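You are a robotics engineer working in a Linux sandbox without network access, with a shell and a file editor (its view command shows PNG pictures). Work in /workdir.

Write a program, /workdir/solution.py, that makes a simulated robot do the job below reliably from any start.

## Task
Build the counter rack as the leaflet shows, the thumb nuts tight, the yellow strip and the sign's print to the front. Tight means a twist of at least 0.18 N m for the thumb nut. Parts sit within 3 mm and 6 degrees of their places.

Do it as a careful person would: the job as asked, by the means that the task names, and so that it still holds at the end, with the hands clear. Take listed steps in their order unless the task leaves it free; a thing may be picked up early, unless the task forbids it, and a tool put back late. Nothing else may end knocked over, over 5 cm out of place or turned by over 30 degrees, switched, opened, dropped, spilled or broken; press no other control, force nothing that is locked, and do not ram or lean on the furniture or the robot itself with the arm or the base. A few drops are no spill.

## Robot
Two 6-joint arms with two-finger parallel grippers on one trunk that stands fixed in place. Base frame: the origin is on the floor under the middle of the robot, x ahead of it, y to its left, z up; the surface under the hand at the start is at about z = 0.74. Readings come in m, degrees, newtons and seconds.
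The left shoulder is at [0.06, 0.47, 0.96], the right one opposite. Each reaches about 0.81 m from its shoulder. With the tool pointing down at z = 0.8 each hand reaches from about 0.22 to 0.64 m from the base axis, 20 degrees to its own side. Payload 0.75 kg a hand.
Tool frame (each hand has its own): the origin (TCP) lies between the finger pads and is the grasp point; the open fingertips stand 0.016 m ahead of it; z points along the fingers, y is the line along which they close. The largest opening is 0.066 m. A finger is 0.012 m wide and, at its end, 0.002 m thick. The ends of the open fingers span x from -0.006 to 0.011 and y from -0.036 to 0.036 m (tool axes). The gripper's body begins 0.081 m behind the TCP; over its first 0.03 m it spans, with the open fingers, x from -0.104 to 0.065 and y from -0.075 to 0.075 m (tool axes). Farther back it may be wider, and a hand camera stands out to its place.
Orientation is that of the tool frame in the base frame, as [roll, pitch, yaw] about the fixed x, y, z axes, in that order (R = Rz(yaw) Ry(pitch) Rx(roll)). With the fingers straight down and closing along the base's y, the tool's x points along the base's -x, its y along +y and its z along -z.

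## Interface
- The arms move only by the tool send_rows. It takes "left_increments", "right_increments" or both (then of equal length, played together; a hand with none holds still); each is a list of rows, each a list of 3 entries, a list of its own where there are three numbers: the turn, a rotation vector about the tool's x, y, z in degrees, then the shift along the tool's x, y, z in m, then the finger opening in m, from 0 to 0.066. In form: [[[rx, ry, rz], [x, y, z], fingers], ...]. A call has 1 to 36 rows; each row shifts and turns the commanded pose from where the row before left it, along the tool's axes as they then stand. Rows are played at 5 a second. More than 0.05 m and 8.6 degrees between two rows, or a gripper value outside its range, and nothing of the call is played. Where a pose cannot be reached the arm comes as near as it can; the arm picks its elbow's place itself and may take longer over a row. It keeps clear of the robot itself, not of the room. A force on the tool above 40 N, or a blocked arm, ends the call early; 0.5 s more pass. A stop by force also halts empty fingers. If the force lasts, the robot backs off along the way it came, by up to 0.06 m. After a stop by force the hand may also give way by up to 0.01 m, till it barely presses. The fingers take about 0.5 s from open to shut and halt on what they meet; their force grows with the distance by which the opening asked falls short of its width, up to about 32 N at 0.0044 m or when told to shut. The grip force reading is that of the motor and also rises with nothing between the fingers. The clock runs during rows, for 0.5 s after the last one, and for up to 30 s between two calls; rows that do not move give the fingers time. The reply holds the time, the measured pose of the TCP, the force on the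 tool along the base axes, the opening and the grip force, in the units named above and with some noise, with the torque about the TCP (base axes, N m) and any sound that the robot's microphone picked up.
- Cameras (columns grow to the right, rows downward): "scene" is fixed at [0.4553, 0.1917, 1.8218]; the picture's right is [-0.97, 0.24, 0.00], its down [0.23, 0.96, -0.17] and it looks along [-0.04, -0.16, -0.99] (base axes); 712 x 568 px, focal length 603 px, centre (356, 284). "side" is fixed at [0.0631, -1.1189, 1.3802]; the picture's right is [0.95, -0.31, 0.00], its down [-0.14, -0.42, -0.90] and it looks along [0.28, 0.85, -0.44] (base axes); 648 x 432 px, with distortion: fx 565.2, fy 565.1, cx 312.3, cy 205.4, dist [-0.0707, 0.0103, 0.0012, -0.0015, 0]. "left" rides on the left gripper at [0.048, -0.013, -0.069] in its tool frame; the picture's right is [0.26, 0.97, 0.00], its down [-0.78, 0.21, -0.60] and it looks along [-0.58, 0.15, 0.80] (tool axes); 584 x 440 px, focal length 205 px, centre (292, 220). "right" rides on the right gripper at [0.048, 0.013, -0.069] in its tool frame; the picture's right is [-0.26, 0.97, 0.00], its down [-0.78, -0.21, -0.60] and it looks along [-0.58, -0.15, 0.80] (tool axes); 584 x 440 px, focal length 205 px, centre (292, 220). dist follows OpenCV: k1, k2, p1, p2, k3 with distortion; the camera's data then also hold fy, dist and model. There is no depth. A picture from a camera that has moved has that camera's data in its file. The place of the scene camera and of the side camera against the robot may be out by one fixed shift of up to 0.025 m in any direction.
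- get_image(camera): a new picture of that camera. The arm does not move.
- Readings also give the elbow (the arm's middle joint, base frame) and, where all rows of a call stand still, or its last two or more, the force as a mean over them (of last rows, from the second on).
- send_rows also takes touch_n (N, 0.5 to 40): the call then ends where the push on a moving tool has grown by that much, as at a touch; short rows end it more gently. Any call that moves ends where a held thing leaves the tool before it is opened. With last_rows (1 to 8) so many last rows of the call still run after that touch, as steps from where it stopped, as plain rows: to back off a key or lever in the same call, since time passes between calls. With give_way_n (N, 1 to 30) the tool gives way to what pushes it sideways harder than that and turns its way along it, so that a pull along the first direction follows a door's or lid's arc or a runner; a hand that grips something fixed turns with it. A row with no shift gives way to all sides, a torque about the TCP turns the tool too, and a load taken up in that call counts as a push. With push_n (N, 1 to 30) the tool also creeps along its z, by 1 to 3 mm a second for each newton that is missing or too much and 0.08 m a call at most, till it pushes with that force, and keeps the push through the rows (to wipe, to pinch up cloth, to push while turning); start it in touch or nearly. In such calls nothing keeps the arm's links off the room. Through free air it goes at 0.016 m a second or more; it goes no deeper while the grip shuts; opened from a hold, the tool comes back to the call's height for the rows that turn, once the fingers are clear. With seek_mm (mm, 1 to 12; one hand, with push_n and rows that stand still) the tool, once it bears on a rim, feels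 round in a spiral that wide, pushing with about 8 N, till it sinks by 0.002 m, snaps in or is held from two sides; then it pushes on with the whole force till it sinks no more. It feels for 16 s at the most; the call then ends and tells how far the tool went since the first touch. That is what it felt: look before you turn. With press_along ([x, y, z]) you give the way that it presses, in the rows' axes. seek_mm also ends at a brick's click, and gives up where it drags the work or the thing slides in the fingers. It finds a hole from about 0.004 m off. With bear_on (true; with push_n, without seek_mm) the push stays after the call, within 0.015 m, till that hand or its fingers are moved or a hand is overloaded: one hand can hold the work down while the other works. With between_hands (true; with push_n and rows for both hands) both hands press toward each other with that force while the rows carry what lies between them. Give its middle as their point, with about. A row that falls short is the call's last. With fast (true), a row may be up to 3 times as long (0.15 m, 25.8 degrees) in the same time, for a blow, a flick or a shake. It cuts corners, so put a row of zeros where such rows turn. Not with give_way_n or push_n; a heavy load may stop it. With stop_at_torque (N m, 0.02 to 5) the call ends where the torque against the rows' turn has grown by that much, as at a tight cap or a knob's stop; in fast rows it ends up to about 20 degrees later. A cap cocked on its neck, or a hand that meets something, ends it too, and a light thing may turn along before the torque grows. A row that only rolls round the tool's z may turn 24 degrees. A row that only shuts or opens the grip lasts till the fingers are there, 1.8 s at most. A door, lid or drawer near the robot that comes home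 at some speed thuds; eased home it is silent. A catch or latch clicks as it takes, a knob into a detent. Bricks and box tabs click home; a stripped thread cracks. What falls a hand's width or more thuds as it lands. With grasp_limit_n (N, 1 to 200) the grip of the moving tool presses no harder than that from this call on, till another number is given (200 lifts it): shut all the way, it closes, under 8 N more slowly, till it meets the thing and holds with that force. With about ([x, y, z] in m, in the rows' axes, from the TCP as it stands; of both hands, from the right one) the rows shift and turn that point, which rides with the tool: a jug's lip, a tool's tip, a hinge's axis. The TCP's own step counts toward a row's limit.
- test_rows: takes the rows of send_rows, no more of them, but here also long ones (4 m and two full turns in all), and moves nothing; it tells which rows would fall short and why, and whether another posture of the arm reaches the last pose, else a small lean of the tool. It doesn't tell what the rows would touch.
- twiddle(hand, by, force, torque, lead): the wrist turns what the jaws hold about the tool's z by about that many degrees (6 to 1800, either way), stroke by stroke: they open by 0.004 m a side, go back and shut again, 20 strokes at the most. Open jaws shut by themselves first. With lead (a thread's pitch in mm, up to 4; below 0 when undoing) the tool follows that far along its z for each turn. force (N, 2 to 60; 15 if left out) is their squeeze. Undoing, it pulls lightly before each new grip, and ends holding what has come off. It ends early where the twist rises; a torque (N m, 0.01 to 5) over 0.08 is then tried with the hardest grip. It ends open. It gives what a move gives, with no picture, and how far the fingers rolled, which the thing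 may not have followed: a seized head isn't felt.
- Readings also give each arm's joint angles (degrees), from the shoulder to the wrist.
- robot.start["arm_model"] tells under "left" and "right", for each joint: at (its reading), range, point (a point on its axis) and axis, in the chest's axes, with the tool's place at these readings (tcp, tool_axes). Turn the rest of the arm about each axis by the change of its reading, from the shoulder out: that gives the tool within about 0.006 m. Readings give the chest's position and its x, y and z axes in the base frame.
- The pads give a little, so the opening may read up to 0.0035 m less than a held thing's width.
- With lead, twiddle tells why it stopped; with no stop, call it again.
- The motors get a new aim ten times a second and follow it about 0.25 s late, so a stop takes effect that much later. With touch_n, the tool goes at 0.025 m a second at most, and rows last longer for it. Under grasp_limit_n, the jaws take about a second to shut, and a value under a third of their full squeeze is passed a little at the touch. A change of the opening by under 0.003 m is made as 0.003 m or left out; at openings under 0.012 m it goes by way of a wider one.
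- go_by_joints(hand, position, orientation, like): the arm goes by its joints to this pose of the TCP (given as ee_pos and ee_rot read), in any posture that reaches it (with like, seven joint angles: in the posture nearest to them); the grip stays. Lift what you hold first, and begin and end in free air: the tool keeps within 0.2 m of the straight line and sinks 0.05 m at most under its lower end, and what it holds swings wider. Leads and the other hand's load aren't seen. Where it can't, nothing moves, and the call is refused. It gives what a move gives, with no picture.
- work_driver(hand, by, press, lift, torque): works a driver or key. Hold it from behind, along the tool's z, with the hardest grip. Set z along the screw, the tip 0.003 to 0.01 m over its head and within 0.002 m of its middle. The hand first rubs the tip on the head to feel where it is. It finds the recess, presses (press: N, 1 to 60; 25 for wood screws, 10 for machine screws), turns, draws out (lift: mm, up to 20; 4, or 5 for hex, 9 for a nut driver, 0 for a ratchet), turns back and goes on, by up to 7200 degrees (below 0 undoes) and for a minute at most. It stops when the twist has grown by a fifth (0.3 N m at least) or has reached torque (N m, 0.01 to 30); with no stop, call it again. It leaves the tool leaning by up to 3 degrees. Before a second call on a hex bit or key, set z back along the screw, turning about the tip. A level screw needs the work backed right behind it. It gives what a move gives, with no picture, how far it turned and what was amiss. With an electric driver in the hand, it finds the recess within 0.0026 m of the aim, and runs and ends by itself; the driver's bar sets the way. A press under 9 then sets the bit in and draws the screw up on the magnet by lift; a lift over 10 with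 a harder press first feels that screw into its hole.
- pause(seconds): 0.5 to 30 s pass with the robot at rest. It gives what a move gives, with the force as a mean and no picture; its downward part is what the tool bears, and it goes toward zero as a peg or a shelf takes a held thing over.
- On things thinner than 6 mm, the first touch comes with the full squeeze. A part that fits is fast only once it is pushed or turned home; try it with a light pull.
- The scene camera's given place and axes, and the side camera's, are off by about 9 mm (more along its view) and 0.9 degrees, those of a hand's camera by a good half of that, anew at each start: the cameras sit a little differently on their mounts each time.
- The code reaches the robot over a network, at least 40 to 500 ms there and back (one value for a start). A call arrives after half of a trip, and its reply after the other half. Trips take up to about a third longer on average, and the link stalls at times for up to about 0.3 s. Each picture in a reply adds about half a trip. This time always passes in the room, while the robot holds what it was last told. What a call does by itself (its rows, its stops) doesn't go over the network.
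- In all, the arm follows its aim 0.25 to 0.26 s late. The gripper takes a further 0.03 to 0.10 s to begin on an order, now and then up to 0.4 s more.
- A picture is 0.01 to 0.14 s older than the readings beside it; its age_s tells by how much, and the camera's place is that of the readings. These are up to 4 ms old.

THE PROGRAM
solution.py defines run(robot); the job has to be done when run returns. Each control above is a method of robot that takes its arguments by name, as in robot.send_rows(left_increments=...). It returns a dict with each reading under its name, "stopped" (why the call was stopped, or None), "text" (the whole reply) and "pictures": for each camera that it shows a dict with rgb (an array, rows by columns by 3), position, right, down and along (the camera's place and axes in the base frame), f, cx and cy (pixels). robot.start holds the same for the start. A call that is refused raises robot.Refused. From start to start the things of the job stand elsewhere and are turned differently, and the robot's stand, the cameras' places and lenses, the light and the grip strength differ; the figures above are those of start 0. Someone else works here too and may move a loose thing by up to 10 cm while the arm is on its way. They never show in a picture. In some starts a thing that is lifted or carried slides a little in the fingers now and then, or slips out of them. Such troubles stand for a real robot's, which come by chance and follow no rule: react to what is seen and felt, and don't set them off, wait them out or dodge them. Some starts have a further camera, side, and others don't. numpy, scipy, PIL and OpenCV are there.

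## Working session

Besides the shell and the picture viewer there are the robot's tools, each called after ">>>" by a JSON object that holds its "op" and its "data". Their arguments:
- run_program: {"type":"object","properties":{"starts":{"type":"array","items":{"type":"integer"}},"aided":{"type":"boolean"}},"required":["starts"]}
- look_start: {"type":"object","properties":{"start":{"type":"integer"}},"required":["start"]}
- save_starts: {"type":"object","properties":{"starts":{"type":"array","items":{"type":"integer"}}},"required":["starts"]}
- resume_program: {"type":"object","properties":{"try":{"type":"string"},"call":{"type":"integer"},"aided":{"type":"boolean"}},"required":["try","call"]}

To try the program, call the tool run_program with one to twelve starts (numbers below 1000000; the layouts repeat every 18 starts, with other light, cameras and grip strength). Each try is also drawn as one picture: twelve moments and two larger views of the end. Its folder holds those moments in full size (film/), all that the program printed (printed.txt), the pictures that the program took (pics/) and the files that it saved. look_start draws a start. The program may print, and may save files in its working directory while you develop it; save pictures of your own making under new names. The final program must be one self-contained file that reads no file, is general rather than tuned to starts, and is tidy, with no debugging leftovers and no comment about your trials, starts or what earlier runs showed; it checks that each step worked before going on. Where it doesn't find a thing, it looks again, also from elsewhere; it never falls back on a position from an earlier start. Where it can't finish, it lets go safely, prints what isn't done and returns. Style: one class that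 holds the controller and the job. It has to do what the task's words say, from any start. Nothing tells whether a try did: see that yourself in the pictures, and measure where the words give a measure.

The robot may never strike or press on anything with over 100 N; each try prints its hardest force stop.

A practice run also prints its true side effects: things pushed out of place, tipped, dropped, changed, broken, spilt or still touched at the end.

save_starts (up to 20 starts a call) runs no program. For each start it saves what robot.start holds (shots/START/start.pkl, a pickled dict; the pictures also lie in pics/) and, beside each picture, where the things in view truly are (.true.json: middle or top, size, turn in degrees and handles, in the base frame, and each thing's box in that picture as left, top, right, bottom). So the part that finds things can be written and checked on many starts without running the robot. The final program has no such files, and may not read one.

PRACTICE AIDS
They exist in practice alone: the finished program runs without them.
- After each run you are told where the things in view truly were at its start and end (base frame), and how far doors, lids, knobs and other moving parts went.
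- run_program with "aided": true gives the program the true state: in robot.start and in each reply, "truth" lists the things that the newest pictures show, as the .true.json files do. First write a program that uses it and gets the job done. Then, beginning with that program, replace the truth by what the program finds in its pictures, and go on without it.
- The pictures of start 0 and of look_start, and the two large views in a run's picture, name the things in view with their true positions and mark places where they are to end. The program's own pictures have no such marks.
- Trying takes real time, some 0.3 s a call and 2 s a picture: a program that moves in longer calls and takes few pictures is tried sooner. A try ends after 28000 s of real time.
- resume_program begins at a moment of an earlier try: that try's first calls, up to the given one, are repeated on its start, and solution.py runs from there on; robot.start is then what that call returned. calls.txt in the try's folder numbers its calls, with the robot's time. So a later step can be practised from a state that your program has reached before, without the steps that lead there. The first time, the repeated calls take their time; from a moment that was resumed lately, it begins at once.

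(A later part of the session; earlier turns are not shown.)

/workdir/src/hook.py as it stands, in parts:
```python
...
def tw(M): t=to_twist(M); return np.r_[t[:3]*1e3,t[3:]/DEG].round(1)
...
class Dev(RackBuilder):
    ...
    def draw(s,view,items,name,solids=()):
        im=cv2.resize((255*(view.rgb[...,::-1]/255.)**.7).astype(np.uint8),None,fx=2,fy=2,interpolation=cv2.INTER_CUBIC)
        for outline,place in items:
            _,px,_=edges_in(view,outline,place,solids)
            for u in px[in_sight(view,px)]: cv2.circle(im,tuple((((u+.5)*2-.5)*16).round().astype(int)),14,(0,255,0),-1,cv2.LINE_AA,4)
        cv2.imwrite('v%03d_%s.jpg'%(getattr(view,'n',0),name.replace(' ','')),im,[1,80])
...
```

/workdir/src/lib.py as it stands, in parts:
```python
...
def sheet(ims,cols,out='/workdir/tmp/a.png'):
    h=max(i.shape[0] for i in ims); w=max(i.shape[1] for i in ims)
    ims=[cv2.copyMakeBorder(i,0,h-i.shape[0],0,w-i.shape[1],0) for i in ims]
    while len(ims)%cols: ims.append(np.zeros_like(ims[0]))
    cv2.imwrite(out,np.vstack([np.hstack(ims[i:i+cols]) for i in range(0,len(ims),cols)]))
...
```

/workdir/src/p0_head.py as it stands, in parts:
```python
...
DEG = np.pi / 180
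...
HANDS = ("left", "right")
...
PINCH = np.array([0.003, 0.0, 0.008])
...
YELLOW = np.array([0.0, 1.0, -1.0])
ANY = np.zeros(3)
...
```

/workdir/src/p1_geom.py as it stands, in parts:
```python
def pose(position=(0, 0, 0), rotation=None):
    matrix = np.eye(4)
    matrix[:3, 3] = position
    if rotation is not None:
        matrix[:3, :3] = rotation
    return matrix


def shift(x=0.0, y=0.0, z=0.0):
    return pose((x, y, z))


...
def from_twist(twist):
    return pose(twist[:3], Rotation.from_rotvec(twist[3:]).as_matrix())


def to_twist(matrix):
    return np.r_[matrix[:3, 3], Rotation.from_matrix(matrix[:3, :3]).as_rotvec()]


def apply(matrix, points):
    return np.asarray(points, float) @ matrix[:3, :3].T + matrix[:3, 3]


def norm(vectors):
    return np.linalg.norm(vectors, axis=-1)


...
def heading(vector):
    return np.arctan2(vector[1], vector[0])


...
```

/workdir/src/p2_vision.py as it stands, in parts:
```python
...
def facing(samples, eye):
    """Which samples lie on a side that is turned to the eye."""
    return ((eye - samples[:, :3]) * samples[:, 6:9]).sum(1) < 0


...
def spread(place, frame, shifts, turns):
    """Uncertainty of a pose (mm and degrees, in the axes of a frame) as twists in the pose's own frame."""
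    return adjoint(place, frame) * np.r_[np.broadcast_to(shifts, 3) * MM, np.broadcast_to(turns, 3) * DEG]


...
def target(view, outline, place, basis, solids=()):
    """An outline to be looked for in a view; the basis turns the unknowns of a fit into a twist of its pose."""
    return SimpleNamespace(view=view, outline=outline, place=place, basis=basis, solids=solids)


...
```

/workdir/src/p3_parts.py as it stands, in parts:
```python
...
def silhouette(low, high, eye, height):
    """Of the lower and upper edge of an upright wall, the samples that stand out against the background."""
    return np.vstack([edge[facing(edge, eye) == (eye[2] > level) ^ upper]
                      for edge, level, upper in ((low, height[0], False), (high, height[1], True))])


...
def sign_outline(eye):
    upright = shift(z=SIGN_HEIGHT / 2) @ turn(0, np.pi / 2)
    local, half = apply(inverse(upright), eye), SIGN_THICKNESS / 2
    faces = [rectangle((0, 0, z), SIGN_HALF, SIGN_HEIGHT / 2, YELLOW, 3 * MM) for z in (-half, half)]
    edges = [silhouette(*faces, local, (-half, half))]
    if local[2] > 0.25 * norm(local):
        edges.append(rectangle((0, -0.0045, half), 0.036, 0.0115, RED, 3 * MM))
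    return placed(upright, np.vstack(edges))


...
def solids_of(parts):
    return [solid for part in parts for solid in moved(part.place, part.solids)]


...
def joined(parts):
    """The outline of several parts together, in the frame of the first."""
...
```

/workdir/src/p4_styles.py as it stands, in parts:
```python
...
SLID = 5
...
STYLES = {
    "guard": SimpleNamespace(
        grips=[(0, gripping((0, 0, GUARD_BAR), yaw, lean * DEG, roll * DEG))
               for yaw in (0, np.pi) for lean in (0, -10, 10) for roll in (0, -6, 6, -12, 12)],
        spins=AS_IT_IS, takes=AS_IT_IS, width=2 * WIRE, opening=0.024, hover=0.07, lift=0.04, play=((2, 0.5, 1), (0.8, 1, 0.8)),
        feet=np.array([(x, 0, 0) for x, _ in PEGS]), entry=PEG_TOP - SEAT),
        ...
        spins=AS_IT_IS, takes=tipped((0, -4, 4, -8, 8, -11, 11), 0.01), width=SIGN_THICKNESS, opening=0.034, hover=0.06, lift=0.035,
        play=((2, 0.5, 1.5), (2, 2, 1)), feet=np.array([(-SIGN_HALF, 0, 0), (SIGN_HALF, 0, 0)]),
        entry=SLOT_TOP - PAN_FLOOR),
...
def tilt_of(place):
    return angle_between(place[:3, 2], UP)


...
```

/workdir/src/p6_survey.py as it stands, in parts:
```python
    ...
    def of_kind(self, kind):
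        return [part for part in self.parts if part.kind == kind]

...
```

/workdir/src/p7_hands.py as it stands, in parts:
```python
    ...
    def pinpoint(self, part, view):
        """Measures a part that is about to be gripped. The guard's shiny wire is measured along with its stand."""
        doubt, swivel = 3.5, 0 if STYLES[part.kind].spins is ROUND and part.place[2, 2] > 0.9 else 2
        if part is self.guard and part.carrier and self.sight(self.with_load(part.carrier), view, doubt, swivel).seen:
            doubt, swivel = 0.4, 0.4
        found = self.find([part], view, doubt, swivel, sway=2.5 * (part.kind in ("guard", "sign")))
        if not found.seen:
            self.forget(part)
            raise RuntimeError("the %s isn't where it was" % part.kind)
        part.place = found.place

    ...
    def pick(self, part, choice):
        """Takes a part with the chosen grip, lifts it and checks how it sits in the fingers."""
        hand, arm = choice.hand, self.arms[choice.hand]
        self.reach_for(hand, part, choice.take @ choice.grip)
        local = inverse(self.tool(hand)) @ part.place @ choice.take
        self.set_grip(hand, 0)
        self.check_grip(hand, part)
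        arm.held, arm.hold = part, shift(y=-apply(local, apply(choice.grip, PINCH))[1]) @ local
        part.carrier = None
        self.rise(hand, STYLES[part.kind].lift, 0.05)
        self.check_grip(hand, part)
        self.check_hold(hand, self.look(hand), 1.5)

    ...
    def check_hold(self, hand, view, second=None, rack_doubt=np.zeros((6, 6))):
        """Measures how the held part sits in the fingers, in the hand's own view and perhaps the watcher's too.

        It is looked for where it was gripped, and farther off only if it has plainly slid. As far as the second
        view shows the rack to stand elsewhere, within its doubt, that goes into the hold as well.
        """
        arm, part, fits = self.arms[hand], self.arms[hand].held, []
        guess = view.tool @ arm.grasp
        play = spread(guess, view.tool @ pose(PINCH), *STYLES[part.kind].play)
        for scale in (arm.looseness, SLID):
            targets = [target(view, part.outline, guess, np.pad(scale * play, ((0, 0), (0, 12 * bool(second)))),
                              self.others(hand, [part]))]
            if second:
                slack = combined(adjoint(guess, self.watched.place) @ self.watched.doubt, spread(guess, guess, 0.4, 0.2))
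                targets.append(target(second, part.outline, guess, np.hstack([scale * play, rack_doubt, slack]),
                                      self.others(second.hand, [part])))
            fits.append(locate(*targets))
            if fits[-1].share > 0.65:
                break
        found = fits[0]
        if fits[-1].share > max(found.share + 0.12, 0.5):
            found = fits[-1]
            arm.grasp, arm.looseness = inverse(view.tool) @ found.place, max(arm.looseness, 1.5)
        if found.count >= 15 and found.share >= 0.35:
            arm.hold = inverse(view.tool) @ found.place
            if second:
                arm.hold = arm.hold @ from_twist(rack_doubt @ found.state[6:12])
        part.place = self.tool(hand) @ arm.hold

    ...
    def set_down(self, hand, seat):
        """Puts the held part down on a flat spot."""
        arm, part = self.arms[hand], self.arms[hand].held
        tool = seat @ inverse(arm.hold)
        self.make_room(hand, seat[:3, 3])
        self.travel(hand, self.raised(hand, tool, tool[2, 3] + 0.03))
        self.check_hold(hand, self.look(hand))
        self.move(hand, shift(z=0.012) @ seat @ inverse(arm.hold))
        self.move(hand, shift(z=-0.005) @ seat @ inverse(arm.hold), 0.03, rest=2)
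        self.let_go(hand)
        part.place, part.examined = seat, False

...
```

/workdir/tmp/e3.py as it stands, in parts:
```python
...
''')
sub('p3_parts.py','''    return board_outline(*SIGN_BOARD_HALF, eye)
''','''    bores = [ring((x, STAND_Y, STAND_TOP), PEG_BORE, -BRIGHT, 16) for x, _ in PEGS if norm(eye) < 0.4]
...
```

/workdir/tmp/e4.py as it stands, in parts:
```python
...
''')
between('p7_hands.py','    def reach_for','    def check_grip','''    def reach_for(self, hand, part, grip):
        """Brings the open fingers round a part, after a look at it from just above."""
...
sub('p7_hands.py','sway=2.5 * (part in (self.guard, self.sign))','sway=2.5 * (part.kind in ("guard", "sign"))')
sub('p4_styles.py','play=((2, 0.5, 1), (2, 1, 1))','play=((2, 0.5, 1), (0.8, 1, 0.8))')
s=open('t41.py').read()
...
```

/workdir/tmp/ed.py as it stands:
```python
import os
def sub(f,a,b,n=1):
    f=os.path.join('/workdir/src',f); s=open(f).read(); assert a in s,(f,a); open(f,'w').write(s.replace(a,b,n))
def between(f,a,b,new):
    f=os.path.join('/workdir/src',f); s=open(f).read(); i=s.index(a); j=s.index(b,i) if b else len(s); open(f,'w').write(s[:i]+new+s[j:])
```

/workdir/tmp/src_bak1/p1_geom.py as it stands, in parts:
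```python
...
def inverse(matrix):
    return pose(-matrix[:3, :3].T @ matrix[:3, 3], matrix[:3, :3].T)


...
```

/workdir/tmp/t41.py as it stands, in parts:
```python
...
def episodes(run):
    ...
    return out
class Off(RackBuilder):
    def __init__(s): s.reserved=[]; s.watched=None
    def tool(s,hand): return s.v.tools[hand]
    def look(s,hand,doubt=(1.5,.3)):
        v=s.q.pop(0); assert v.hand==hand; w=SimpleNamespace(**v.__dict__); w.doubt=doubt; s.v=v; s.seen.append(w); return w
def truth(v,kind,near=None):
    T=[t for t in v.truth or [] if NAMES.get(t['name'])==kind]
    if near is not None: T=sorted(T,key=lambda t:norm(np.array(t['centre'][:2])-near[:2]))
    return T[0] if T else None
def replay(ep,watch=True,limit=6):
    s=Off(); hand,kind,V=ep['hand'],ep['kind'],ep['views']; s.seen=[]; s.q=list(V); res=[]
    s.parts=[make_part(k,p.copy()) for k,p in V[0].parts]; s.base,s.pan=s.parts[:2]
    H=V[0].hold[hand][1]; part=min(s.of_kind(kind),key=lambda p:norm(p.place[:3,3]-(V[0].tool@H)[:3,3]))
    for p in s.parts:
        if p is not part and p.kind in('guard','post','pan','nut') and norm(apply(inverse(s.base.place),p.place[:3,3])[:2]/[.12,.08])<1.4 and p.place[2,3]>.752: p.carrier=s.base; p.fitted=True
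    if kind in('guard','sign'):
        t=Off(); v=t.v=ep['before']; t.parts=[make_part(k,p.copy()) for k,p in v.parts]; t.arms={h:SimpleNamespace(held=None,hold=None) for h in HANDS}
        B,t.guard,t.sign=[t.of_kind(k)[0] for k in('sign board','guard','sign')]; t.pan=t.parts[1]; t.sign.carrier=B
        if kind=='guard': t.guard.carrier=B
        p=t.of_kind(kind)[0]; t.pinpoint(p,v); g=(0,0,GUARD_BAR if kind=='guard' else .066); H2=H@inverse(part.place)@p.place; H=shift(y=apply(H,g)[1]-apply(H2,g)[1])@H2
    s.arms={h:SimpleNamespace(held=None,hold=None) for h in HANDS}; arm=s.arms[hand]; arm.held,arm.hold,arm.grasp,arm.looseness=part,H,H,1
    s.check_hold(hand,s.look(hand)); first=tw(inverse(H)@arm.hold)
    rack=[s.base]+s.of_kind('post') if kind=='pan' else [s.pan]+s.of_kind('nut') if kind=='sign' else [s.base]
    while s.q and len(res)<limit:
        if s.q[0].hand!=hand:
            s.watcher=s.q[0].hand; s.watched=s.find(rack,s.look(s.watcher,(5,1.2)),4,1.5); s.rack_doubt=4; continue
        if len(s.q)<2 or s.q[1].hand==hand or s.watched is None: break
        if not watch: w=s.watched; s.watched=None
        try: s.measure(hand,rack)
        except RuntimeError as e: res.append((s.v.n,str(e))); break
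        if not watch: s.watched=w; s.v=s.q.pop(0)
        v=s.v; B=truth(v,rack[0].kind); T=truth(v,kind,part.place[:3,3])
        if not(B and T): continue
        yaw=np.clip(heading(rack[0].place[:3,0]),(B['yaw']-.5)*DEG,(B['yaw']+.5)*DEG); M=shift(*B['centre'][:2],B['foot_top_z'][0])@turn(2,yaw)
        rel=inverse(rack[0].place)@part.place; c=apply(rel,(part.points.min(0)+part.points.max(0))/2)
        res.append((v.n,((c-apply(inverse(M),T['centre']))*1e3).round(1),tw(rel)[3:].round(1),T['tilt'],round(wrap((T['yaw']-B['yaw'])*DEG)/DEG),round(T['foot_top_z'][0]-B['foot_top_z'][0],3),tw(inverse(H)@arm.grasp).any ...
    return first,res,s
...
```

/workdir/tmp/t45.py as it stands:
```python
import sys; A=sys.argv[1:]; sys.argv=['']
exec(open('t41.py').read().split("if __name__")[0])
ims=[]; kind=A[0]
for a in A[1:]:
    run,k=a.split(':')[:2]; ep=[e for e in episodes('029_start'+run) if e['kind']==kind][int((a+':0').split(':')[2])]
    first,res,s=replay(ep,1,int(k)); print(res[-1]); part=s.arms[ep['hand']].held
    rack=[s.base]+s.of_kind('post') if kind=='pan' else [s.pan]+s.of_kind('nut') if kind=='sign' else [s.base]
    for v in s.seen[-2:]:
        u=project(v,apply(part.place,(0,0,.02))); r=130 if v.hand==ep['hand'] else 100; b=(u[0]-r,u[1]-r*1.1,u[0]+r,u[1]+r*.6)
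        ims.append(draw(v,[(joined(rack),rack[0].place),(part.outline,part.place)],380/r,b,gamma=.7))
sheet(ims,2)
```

View /workdir/tmp/a.png

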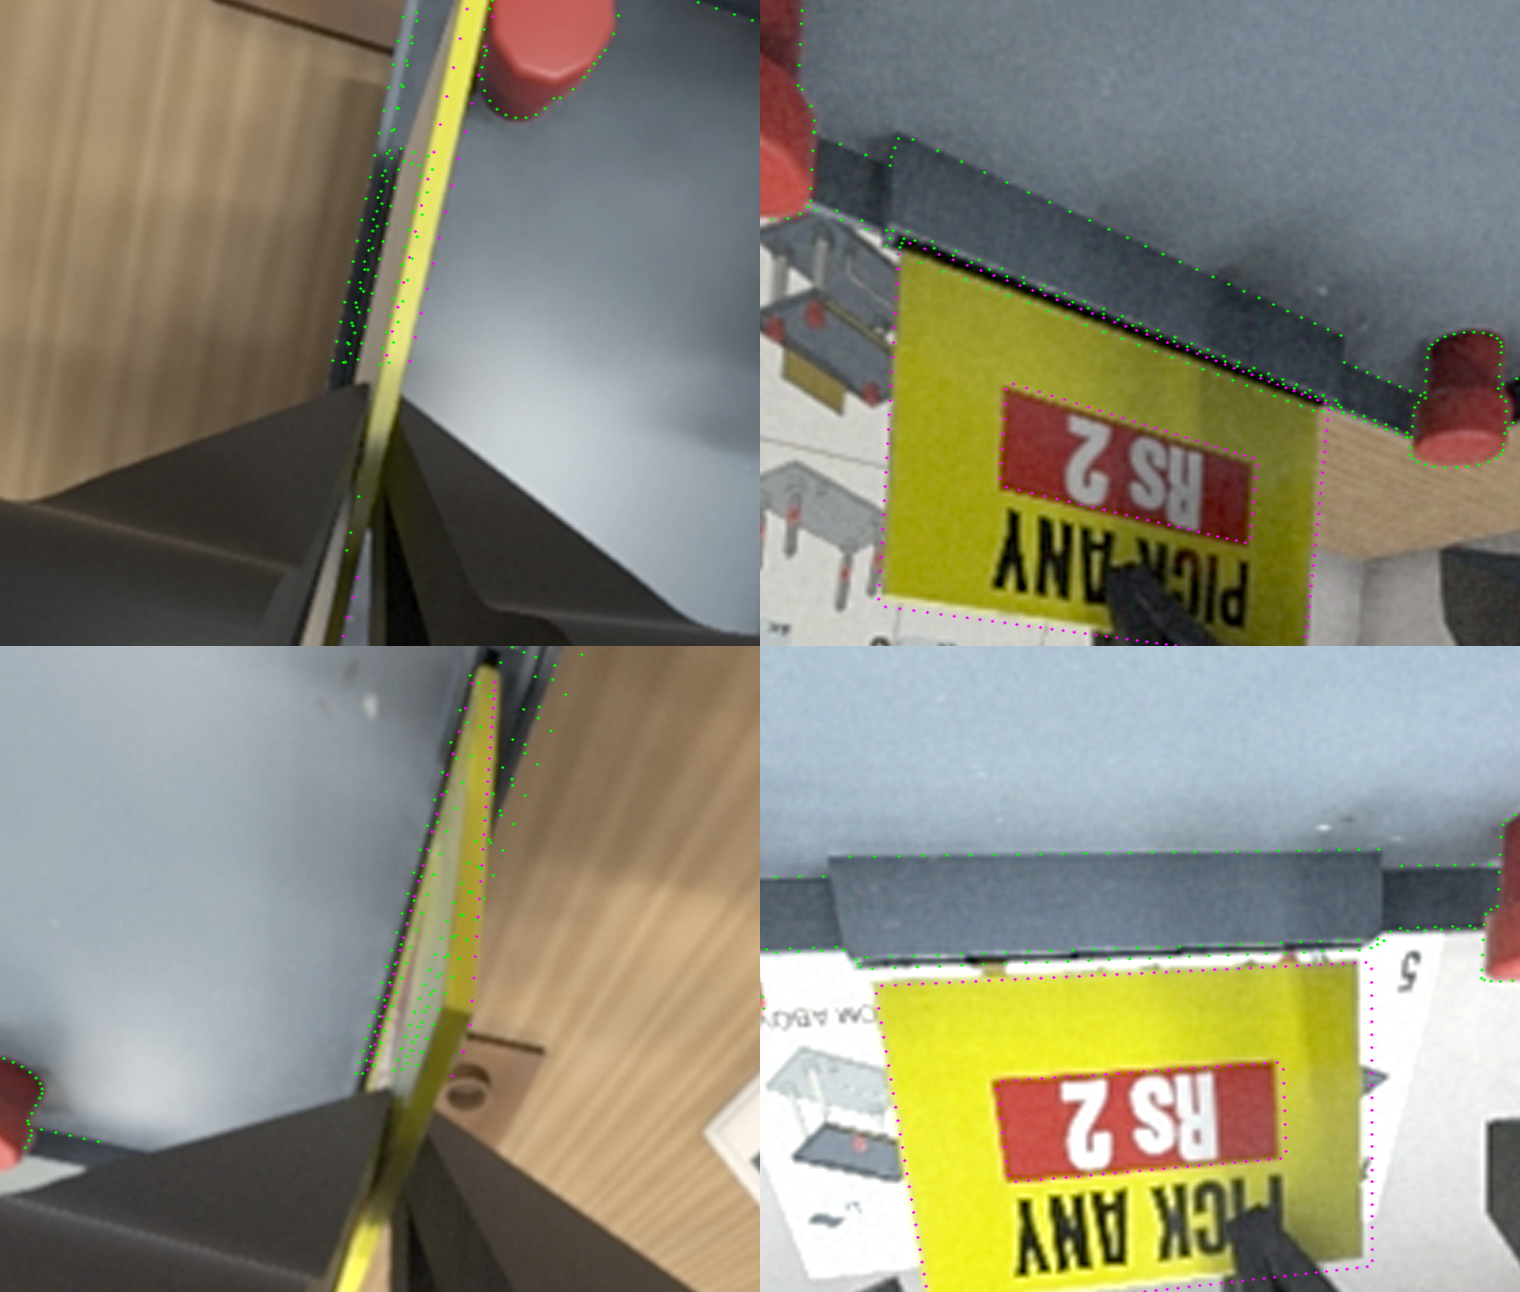

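```bash
cd /workdir/tmp; python3 t41.py post 1 1 > o1.txt 2>&1 & python3 t41.py sign 0 1; wait; tail -5 o1.txt
```

```text
029_start21 sign first [-0.31 -0.54  0.06 -0.56 -0.    0.14]
    678 [2.7 0.1 0.4] [ 1.5 -1.5  0.4] 2 1 0.08 False
    683 [ 2.1  0.8 -0.3] [-0.1  0.8  0.7] 1 1 0.026 False
    688 [2.7 2.3 0.1] [0.9 1.2 0.6] 2 1 0.025 False
    695 [3.  1.7 0.3] [1.1 0.6 1.5] 2 2 0.029 False
029_start23 sign first [-3.95 -5.13  1.42 -4.48 -0.55 -0.72]
    639 [ 1.5  1.6 -4.3] [ 1.2 -0.1 -0.4] 2 0 0.083 False
    644 [ 3.8  1.  -3.2] [ 0.6 -0.3 -0.9] 1 1 0.023 False
    649 [ 3.2  0.6 -2.7] [ 0.8 -0.7 -0.6] 0 1 0.024 False
    653 [ 3.2  1.8 -3. ] [ 1.7 -0.3 -0.5] 1 1 0.026 False
029_start30 sign first [ 1.03 -2.11  0.47 -1.54 -0.75 -0.3 ]
    748 [ 6.8 -3.2 -2.1] [-0.1  3.  -0.2] 6 0 0.074 False
    753 [ 6.4 -2.2 -1. ] [-1.3 -0.8 -0.2] 3 1 0.024 False
    756 [ 7. -3. -1.] [-4.   0.1  0.5] 1 1 0.027 False
    760 [ 6.5 -2.8 -0.6] [-3.   0.4 -0.4] 1 1 0.003 False
029_start31 sign first [ 0.64 -0.95  0.54 -0.7  -0.69 -0.46]
    906 [-1.2 -0.3 -3.8] [-0.2  2.3 -0.4] 2 -1 0.07 False
    910 [ 1.5 -0.6 -2.5] [1.3 0.3 0.5] 0 0 0.025 False
    913 [ 0.3 -1.4 -3.4] [1.8 1.4 0.1] 1 0 0.028 False
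    916 [ 0.7 -1.5 -2.3] [ 2.   0.2 -0.3] 2 0 0.028 False
029_start33 sign first [-5.67 -4.16 -2.31 -3.65  1.09  0.29]
    970 [ 4.7 -0.2 -7. ] [ 1.4 -1.6 -0.8] 2 0 0.083 False
    978 [ 6.2 -0.2 -4. ] [ 2.   0.5 -0.8] 1 1 0.022 False
    983 [ 7.1  3.1 -0.1] [ 4.2 -2.8  1.9] 1 2 0.025 True
    989 [ 6.8  2.6 -0.3] [ 5.1 -2.9  1.5] 2 1 0.027 True
['sign'] 20 mean [ 3.75  0.01 -2.04  0.6 ] rms [4.5  1.86 2.78 1.78] max [7.1 3.2 7.  4. ]
    462 [-0.   0.9 -1.9] [  0.1   0.2 -60.1] 0 30 0.078 False
    466 [0.6 0.3 1.1] [  0.4   0.6 -60. ] 1 31 0.042 False
    475 [ 0.   0.4 -2.6] [ -0.4  -1.  -59.6] 0 31 0.042 False
    479 [ 0.1 -0.1 -1.2] [ -0.1   0.1 -60. ] 0 31 0.041 False
['post'] 72 mean [ 0.44  0.59 -1.14 -0.04] rms [1.03 1.1  1.86 0.54] max [4.5 4.9 4.7 1.6]
```

```bash
cd /workdir/tmp; cat > t46.py <<'E'
import sys; A=sys.argv[1:]; sys.argv=['']
exec(open('t41.py').read().split("if __name__")[0])
ims=[]
for run in ('21','23','30','31','33'):
    ep=[e for e in episodes('029_start'+run) if e['kind']=='sign'][0]; v=ep['views'][0]; H=v.hold[v.hand][1]
    print(run,tw(H),truth(ep['before'],'sign')['tilt'],truth(v,'sign')['tilt'],round(tilt_of(v.tool@H)/DEG,1),v.opening)
    ims.append(draw(v,[(sign_outline,v.tool@H)],2,(220,0,420,300),gamma=.7))
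    b=ep['before']; ims.append(draw(b,[(sign_outline,dict(v.parts)['sign'])],2,(220,0,420,300),gamma=.7))
sheet(ims[::2]+ims[1::2],5)
E
python3 t46.py
```

```text
21 [  33.31    0.08   68.79   -0.55 -156.07    0.21] 0 1 0.6 0.002
23 [   3.74   -0.46   82.74   -0.14 -156.26   -0.55] 0 0 0.4 0.002
30 [-24.05   0.13  69.62 176.02  -0.14  37.18] 0 0 0.3 0.0018
31 [ -13.68    0.81   75.98    0.07 -167.91    1.02] 0 4 5.0 0.0019
33 [   2.64   -0.22   81.24    0.02 -156.03   -0.25] 0 0 0.3 0.0019
```

View /workdir/tmp/a.png

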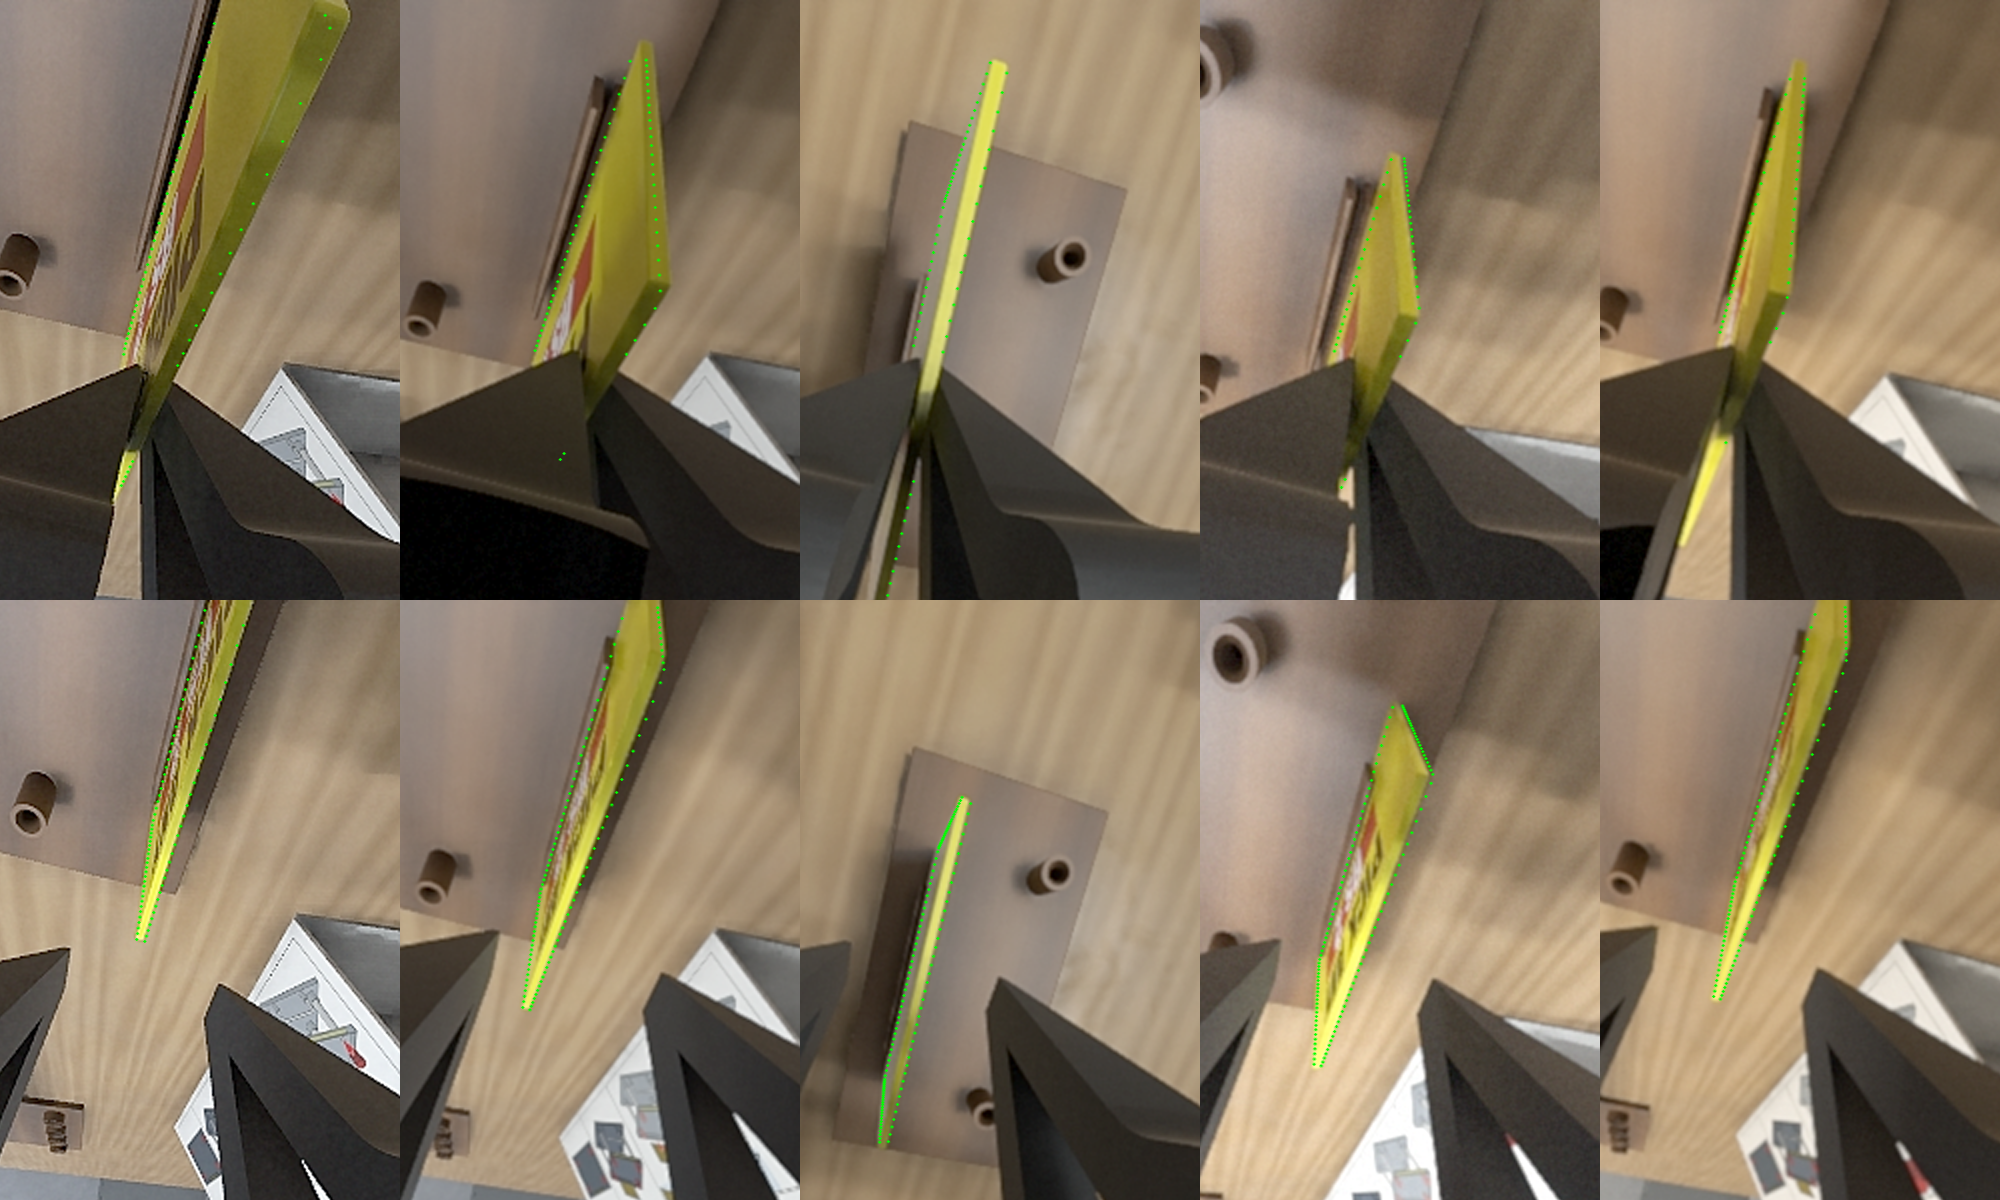

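```bash
cd /workdir/tmp; cat > e5.py <<'E'
from ed import *
sub('p7_hands.py','sway=2.5 * (part.kind in ("guard", "sign"))','sway=2.5 * (part is self.guard)')
sub('p4_styles.py','play=((2, 0.5, 1.5), (2, 2, 1))','play=((2, 0.5, 1.5), (0.7, 1.5, 0.6))')
sub('p7_hands.py','''        local = inverse(self.tool(hand)) @ part.place @ choice.take
''','''        pinch = choice.grip @ pose(PINCH)
        offset = to_twist(inverse(self.tool(hand) @ pose(PINCH)) @ part.place @ choice.take @ pinch)
''')
sub('p7_hands.py','''        arm.held, arm.hold = part, shift(y=-apply(local, apply(choice.grip, PINCH))[1]) @ local
        part.carrier = None
''','''        # The pads centre the part and turn it into their plane; only the guard's wire may stay rolled.
        arm.hold = arm.grasp = pose(PINCH) @ from_twist(offset * [1, 0, 1, part is self.guard, 1, 0]) @ inverse(pinch)
        arm.held, arm.looseness, part.carrier = part, 1, None
''')
sub('p7_hands.py','self.check_hold(hand, self.look(hand), 1.5)','self.check_hold(hand, self.look(hand))')
s=open('t41.py').read()
s=s.replace("if kind in('guard','sign'):","if kind=='guard':")
s=s.replace("""    s.arms={h:SimpleNamespace(held=None,hold=None) for h in HANDS}; arm""","""    if kind!='post':
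        g=min((g for c,g in STYLES[kind].grips),key=lambda g:norm(to_twist(H@g)*[1,1,1,.1,.1,.1])); pinch=g@pose(PINCH)
        H=pose(PINCH)@from_twist(to_twist(pose(-PINCH)@H@pinch)*[1,0,1,kind=='guard',1,0])@inverse(pinch)
    s.arms={h:SimpleNamespace(held=None,hold=None) for h in HANDS}; arm""")
open('t41.py','w').write(s)
E
python3 e5.py; python3 t41.py sign 1 1 > o1.txt 2>&1 & python3 t41.py sign 0 1 > o2.txt; wait; paste <(cut -c1-75 o1.txt) <(cut -c1-50 o2.txt) | column -t -s$'\t'; tail -qn1 o1.txt o2.txt
```

```text
['sign'] 20 mean [ 1.14 -0.66  1.06  0.14] rms [1.38 1.59 1.27 1.14] max [2.4 2.9 2.4 2.9]
['sign'] 20 mean [ 2.9  -0.4  -1.38  0.94] rms [4.15 1.59 2.92 2.27] max [8.5 3.2 6.1 6.2]bash: column: command not found
```

```bash
cd /workdir/tmp; paste <(cut -c1-70 o1.txt) <(cut -c1-48 o2.txt); python3 t45.py sign 30:2 33:3
```

```text
029_start21 sign first [-1.21 -0.4  -0.02 -0.39  0.05 -0.07]	029_start21 sign first [-1.21 -0.4  -0.02 -0.39 
    678 [2.4 0.1 1.5] [ 1.6 -1.2  0.3] 2 1 0.08 False	    678 [3.2 0.1 0.4] [ 1.6 -0.9  0.4] 2 1 0.08 
    683 [1.3 1.3 0.1] [-0.2  0.4  0.4] 1 1 0.026 False	    683 [ 2.2  0.7 -0.3] [-0.   2.   0.7] 1 1 0.
    688 [ 1.8  2.9 -0.3] [0.6 0.8 0.2] 2 1 0.025 False	    688 [3.1 2.3 0.1] [1.  1.9 0.6] 2 1 0.025 Fa
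    695 [2.2 1.6 0.7] [1.  0.5 1.4] 2 2 0.029 False	    695 [3.6 1.6 0.4] [1.2 1.  1.5] 2 2 0.029 Fa
029_start23 sign first [-2.65 -0.47 -0.36 -0.54  0.32  0.17]	029_start23 sign first [-2.65 -0.47 -0.36 -0.54 
    639 [2.1 0.3 0.6] [ 1.9 -0.5 -1.6] 2 0 0.083 False	    639 [-0.2  0.6 -3.5] [ 1.5 -0.3 -0.3] 2 0 0.
    644 [ 1.1 -0.7  1.2] [-0.7  0.3  0.2] 1 1 0.023 True	    644 [ 1.2  0.9 -3.2] [-0.6  1.3  0.6] 1 1 0.
    649 [ 0.7 -0.7  2.1] [-1.   0.1  0.8] 0 1 0.024 True	    649 [ 0.7  0.6 -3. ] [-0.5  0.9  0.9] 0 1 0.
    653 [0.4 0.2 1.3] [ 0.6 -0.2  0.9] 1 1 0.026 True	    653 [ 1.   1.6 -2.5] [-0.   0.4  1.1] 1 1 0.
029_start30 sign first [10.27 -4.73  5.19 -4.04 -6.74  0.11]	029_start30 sign first [10.27 -4.73  5.19 -4.04 
    748 [ 1.  -2.9  1.6] [-0.1  3.5 -0.3] 6 0 0.074 True	    748 [ 8.3 -3.2  1.6] [-0.  -3.1 -0.1] 6 0 0.
    753 [ 0.7 -2.8  1.3] [-2.6 -0.5 -0.5] 3 1 0.024 True	    753 [ 7.7 -2.2  3. ] [-1.3 -7.1  0. ] 3 1 0.
    756 [ 0.7 -2.5  2.4] [-3.9  0.1  0.4] 1 1 0.027 True	    756 [ 8.4 -3.   2.9] [-3.8 -5.3  1. ] 1 1 0.
    760 [ 0.4 -2.5  2. ] [-3.3 -1.1 -0.3] 1 1 0.003 True	    760 [ 8.5 -3.   3.3] [-3.5 -6.3  0.3] 1 1 0.
029_start31 sign first [ 0.06  0.01 -0.18  0.14 -0.39 -0.11]	029_start31 sign first [ 0.06  0.01 -0.18  0.14 
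    906 [ 1.3 -0.6  0.1] [-0.4  1.7 -0.9] 2 -1 0.07 False	    906 [-1.1 -0.3 -3.2] [-0.3  2.  -0.4] 2 -1 0
    910 [ 1.2 -1.   0.9] [0.1 0.2 0.5] 0 0 0.025 False	    910 [ 1.  -0.8 -2.5] [1.  0.7 0.5] 0 0 0.025
    913 [-0.7 -0.6  0.5] [1.3 0.4 0.4] 1 0 0.028 False	    913 [-0.5 -0.8 -3. ] [1.6 1.1 0.1] 1 0 0.028
    916 [-0.2 -1.4  1.3] [ 1.8 -0.6 -0.1] 2 0 0.028 False	    916 [ 0.4 -1.6 -2. ] [ 2.   0.1 -0.5] 2 0 0.
029_start33 sign first [-2.66 -0.86 -1.08 -0.64  0.74  0.26]	029_start33 sign first [-2.66 -0.86 -1.08 -0.64 
    970 [ 1.4 -1.2  0.3] [ 1.6 -1.8 -0.6] 2 0 0.083 False	    970 [ 3.5 -0.2 -6.1] [ 1.3 -1.3 -0.6] 2 0 0.
    978 [ 2.1 -0.4  0.9] [0.7 0.8 0.1] 1 1 0.022 False	    978 [ 3.  -0.4 -4.2] [0.8 1.7 0. ] 1 1 0.022
    983 [ 1.5 -0.9  1.4] [ 1.8 -0.   0.6] 1 2 0.025 False	    983 [ 2.4 -0.1 -2.8] [1.4 1.5 0.7] 1 2 0.025
    989 [ 1.4 -1.5  1.4] [ 2.9 -0.5  0.2] 2 1 0.027 False	    989 [ 1.6 -0.8 -3. ] [2.5 1.5 0.3] 2 1 0.027
['sign'] 20 mean [ 1.14 -0.66  1.06  0.14] rms [1.38 1.59 1.27 1.14] m	['sign'] 20 mean [ 2.9  -0.4  -1.38  0.94] rms [
(753, array([ 0.7, -2.8,  1.3]), array([-2.6, -0.5, -0.5]), 3, 1, 0.024, np.True_)
(983, array([ 1.5, -0.9,  1.4]), array([ 1.8, -0. ,  0.6]), 1, 2, 0.025, np.False_)
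```

```bash
cd /workdir/tmp; cat > t47.py <<'E'
import sys; A=sys.argv[1:]; sys.argv=['']
exec(open('t41.py').read().split("if __name__")[0])
ims=[]; SLID=1
for run,k in (('30',1),('30',2),('21',3)):
    ep=[e for e in episodes('029_start'+run) if e['kind']=='sign'][0]
    first,res,s=replay(ep,0,k); print(res[-1],first); part=s.arms[ep['hand']].held; v=s.seen[-1]
    ims.append(draw(v,[(joined([s.pan]+s.of_kind('nut')),s.pan.place),(sign_outline,v.tool@s.arms[ep['hand']].grasp)],3,(240,0,460,260),gamma=.6,solids=solids_of([part])))
sheet(ims,3)
E
python3 t47.py
```

```text
(748, array([ 1.9, -0.3, -3.5]), array([ 4.5,  4.3, -0.5]), 6, 0, 0.074, np.False_) [ 1.02 -0.09  0.36 -0.12 -0.38 -0.28]
(753, array([ 2.5,  0.3, -2.2]), array([ 3. , -0.1, -0.3]), 3, 1, 0.024, np.False_) [ 1.02 -0.09  0.36 -0.12 -0.38 -0.28]
(688, array([3.1, 2.3, 0.1]), array([1. , 1.9, 0.6]), 2, 1, 0.025, np.False_) [-1.21 -0.4  -0.02 -0.39  0.05 -0.07]
```

View /workdir/tmp/a.png

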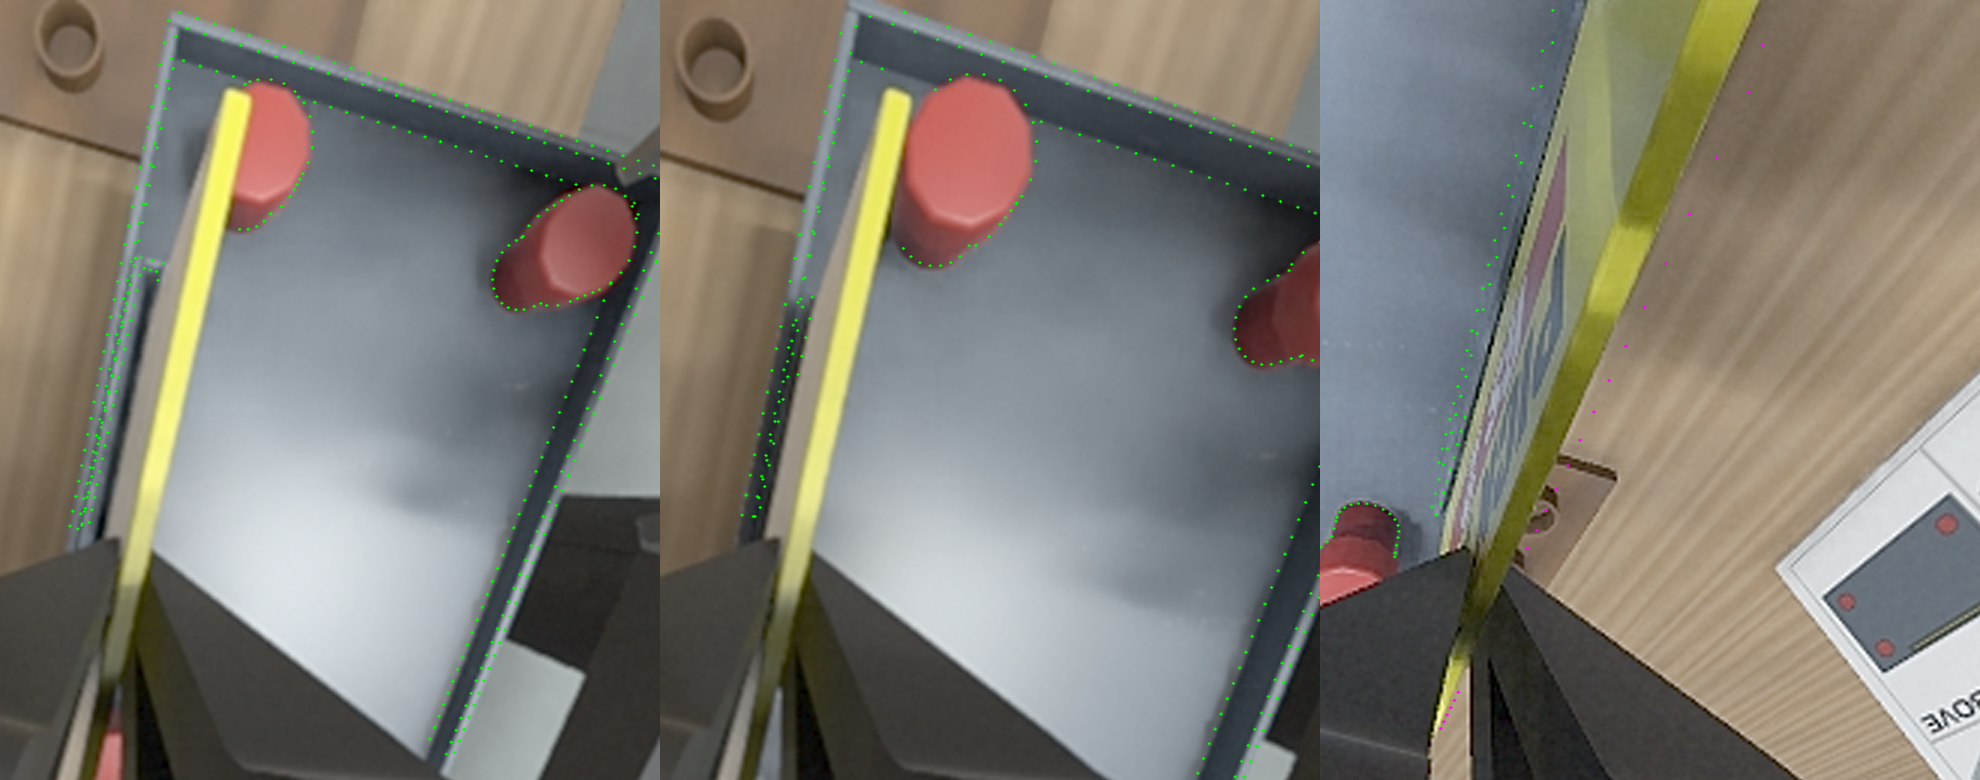

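```bash
cd /workdir/tmp; cat > e6.py <<'E'
from ed import *
sub('p3_parts.py','''    edges = [silhouette(*faces, local, (-half, half))]
''','''    edges = [silhouette(*faces, local, (-half, half))]
    if local[2] < -half:
        faces[0][:, 9:] = np.where(facing(faces[0], local)[:, None], -YELLOW, ANY)
        edges = [faces[0], faces[1][facing(faces[1], local)]]
''')
sub('p7_hands.py','''        play = spread(guess, view.tool @ pose(PINCH), *STYLES[part.kind].play)
        for scale in (arm.looseness, SLID):
            targets = [target(view, part.outline, guess, np.pad(scale * play, ((0, 0), (0, 12 * bool(second)))),
''','''        free = np.array([1, 0, 1, part.kind in ("guard", "pan"), 1, 0])
        for scale in (arm.looseness, SLID):
            play = spread(guess, view.tool @ pose(PINCH), *STYLES[part.kind].play) * (1 + (scale - 1) * free)
            targets = [target(view, part.outline, guess, np.pad(play, ((0, 0), (0, 12 * bool(second)))),
''')
sub('p7_hands.py','np.hstack([scale * play, rack_doubt, slack])','np.hstack([play, rack_doubt, slack])')
s=open('t41.py').read()
s=s.replace("[s.pan]+s.of_kind('nut') if","[s.pan]+s.of_kind('nut')*NUTS if").replace("class Off","NUTS=1\nclass Off")
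open('t41.py','w').write(s)
E
python3 e6.py; python3 t41.py sign 1 1 > o1.txt 2>&1 & python3 t41.py sign 1 1 NUTS=0 > o2.txt; wait; paste <(cut -c1-70 o1.txt) <(cut -c1-68 o2.txt); tail -qn1 o1.txt o2.txt
```

```text
029_start21 sign first [-1.21 -0.4  -0.02 -0.39  0.05 -0.07]	029_start21 sign first [-1.21 -0.4  -0.02 -0.39  0.05 -0.07]
    678 [2.4 0.1 1.5] [ 1.6 -1.2  0.3] 2 1 0.08 False	    678 [1.8 1.1 1.4] [ 0.7 -1.1 -0.1] 2 1 0.08 False
    683 [1.3 1.3 0.1] [-0.2  0.4  0.4] 1 1 0.026 False	    683 [3.  0.6 0.4] [0.1 0.5 0.4] 1 1 0.026 False
    688 [ 1.8  2.9 -0.3] [0.6 0.8 0.2] 2 1 0.025 False	    688 [2.5 2.  0.4] [0.3 1.2 0.6] 2 1 0.025 False
    695 [2.2 1.6 0.7] [1.  0.5 1.4] 2 2 0.029 False	    695 [2.6 1.7 0.7] [1.3 0.6 1.4] 2 2 0.029 False
029_start23 sign first [-2.65 -0.47 -0.36 -0.54  0.32  0.17]	029_start23 sign first [-2.65 -0.47 -0.36 -0.54  0.32  0.17]
    639 [2.1 0.3 0.6] [ 1.9 -0.5 -1.6] 2 0 0.083 False	    639 [-0.9 -0.3  0.3] [ 1.9 -0.7 -0.4] 2 0 0.083 False
    644 [1.6 1.  1.2] [-0.2  0.6  0.1] 1 1 0.023 False	    644 [-0.2 -0.8  1.1] [-0.3  0.2  0.3] 1 1 0.023 False
    649 [ 1.  -0.9  1.8] [-0.9  0.2  0.9] 0 1 0.024 False	    649 [-0.9 -0.6  1.6] [-0.1 -0.2  0.6] 0 1 0.024 False
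    653 [1.1 0.8 1.2] [0.1 0.1 1.2] 1 1 0.026 False	    653 [-0.6  0.   1.2] [ 1.  -0.2  1.1] 1 1 0.026 False
029_start30 sign first [ 0.47  0.23  0.66  0.   -0.71  0.01]	029_start30 sign first [ 0.47  0.23  0.66  0.   -0.71  0.01]
    748 [-0.5  0.7  0.9] [ 3.8  3.7 -0.6] 6 0 0.074 False	    748 [-1.9  1.3  0.7] [ 3.7  3.5 -0.5] 6 0 0.074 False
    753 [-0.8  0.7 -0.5] [ 2.8  0.2 -0.1] 3 1 0.024 False	    753 [-1.8  1.3 -0.5] [ 2.6  0.2 -0.1] 3 1 0.024 False
    756 [-0.4  0.2  0.7] [0.1 0.4 0.3] 1 1 0.027 False	    756 [-1.5  0.9  0.6] [-0.1  0.2  0.3] 1 1 0.027 False
    760 [-0.5 -0.3  0.6] [0.5 0.1 0. ] 1 1 0.003 False	    760 [-1.1 -0.6  0.6] [ 0.7 -0.1  0.3] 1 1 0.003 False
029_start31 sign first [ 0.06  0.01 -0.18  0.14 -0.39 -0.11]	029_start31 sign first [ 0.06  0.01 -0.18  0.14 -0.39 -0.11]
    906 [ 1.3 -0.6  0.1] [-0.4  1.7 -0.9] 2 -1 0.07 False	    906 [-0.5 -0.5  0.3] [-0.2  1.4 -0.6] 2 -1 0.07 False
    910 [ 1.2 -1.   0.9] [0.1 0.2 0.5] 0 0 0.025 False	    910 [-0.3 -0.3  1. ] [-0.5 -0.2  0.4] 0 0 0.025 False
    913 [-0.7 -0.6  0.5] [1.3 0.4 0.4] 1 0 0.028 False	    913 [-0.9  0.3  0.1] [ 1.3 -0.2  0.2] 1 0 0.028 False
    916 [-0.2 -1.4  1.3] [ 1.8 -0.6 -0.1] 2 0 0.028 False	    916 [-1.  -0.9  0.7] [ 2.  -1.2 -0.1] 2 0 0.028 False
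029_start33 sign first [-2.66 -0.86 -1.08 -0.64  0.74  0.26]	029_start33 sign first [-2.66 -0.86 -1.08 -0.64  0.74  0.26]
    970 [ 1.4 -1.2  0.3] [ 1.6 -1.8 -0.6] 2 0 0.083 False	    970 [ 1.9 -0.8  0.3] [ 1.6 -1.8 -0.3] 2 0 0.083 False
    978 [ 2.1 -0.4  0.9] [0.7 0.8 0.1] 1 1 0.022 False	    978 [ 2.2 -0.9  1. ] [ 0.8  0.7 -0.3] 1 1 0.022 False
    983 [ 1.5 -0.9  1.4] [ 1.8 -0.   0.6] 1 2 0.025 False	    983 [ 1.7 -0.8  0.8] [1.8 0.  0.6] 1 2 0.025 False
    989 [ 1.4 -1.5  1.4] [ 2.9 -0.5  0.2] 2 1 0.027 False	    989 [ 0.3 -1.5  0.9] [ 2.8 -0.2  0.3] 2 1 0.027 False
['sign'] 20 mean [ 0.97  0.04  0.77 -0.11] rms [1.42 1.11 0.97 0.59] m	['sign'] 20 mean [ 0.22  0.06  0.68 -0.13] rms [1.6  0.99 0.83 0.55]
['sign'] 20 mean [ 0.97  0.04  0.77 -0.11] rms [1.42 1.11 0.97 0.59] max [2.4 2.9 1.8 1. ]
['sign'] 20 mean [ 0.22  0.06  0.68 -0.13] rms [1.6  0.99 0.83 0.55] max [3.  2.  1.6 0.9]
```

```bash
cd /workdir/tmp; cat > t48.py <<'E'
import sys; A=sys.argv[1:]; sys.argv=['']
exec(open('t41.py').read().split("if __name__")[0])
ims=[]; NUTS=0
for run,k in (('21',2),('33',2)):
    ep=[e for e in episodes('029_start'+run) if e['kind']=='sign'][0]
    first,res,s=replay(ep,1,k); part=s.arms[ep['hand']].held; v=s.seen[-1]; print(res[-1],truth(v,'pan'),truth(v,'sign'),s.pan.place[:3,3],heading(s.pan.place[:3,0])/DEG,apply(inverse(s.pan.place),v.camera[:3,3]),s.watched.count,s.watched.share)
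    ims.append(draw(v,[(pan_outline,s.pan.place),(sign_outline,part.place)],3,(110,0,584,250),gamma=.6,solids=solids_of(s.of_kind('nut'))))
sheet(ims,1)
E
python3 t48.py
```

```text
(683, array([3. , 0.6, 0.4]), array([0.1, 0.5, 0.4]), 1, 1, 0.026, np.False_) {'name': 'top pan', 'centre': [0.39, 0.015, 0.892], 'size': [0.25, 0.16, 0.022], 'yaw': -90.0, 'tilt': 0, 'foot_top_z': [0.881, 0.903]} {'name': 'price sign', 'centre': [0.459, 0.016, 0.945], 'size': [0.12, 0.003, 0.075], 'yaw': -89.0, 'tilt': 1, 'foot_top_z': [0.907, 0.983]} [0.3967 0.0104 0.8804] -89.13801128598315 [ 0.0463 -0.1219  0.1225] 165 0.7205240174672489
(978, array([ 2.2, -0.9,  1. ]), array([ 0.8,  0.7, -0.3]), 1, 1, 0.022, np.False_) {'name': 'top pan', 'centre': [0.402, 0.012, 0.892], 'size': [0.25, 0.16, 0.022], 'yaw': -95.0, 'tilt': 0, 'foot_top_z': [0.881, 0.903]} {'name': 'price sign', 'centre': [0.471, 0.006, 0.941], 'size': [0.12, 0.003, 0.075], 'yaw': -94.0, 'tilt': 1, 'foot_top_z': [0.903, 0.98]} [0.4004 0.0115 0.8817] -94.3698307720628 [ 0.0501 -0.1361  0.0698] 124 0.6888888888888889
```

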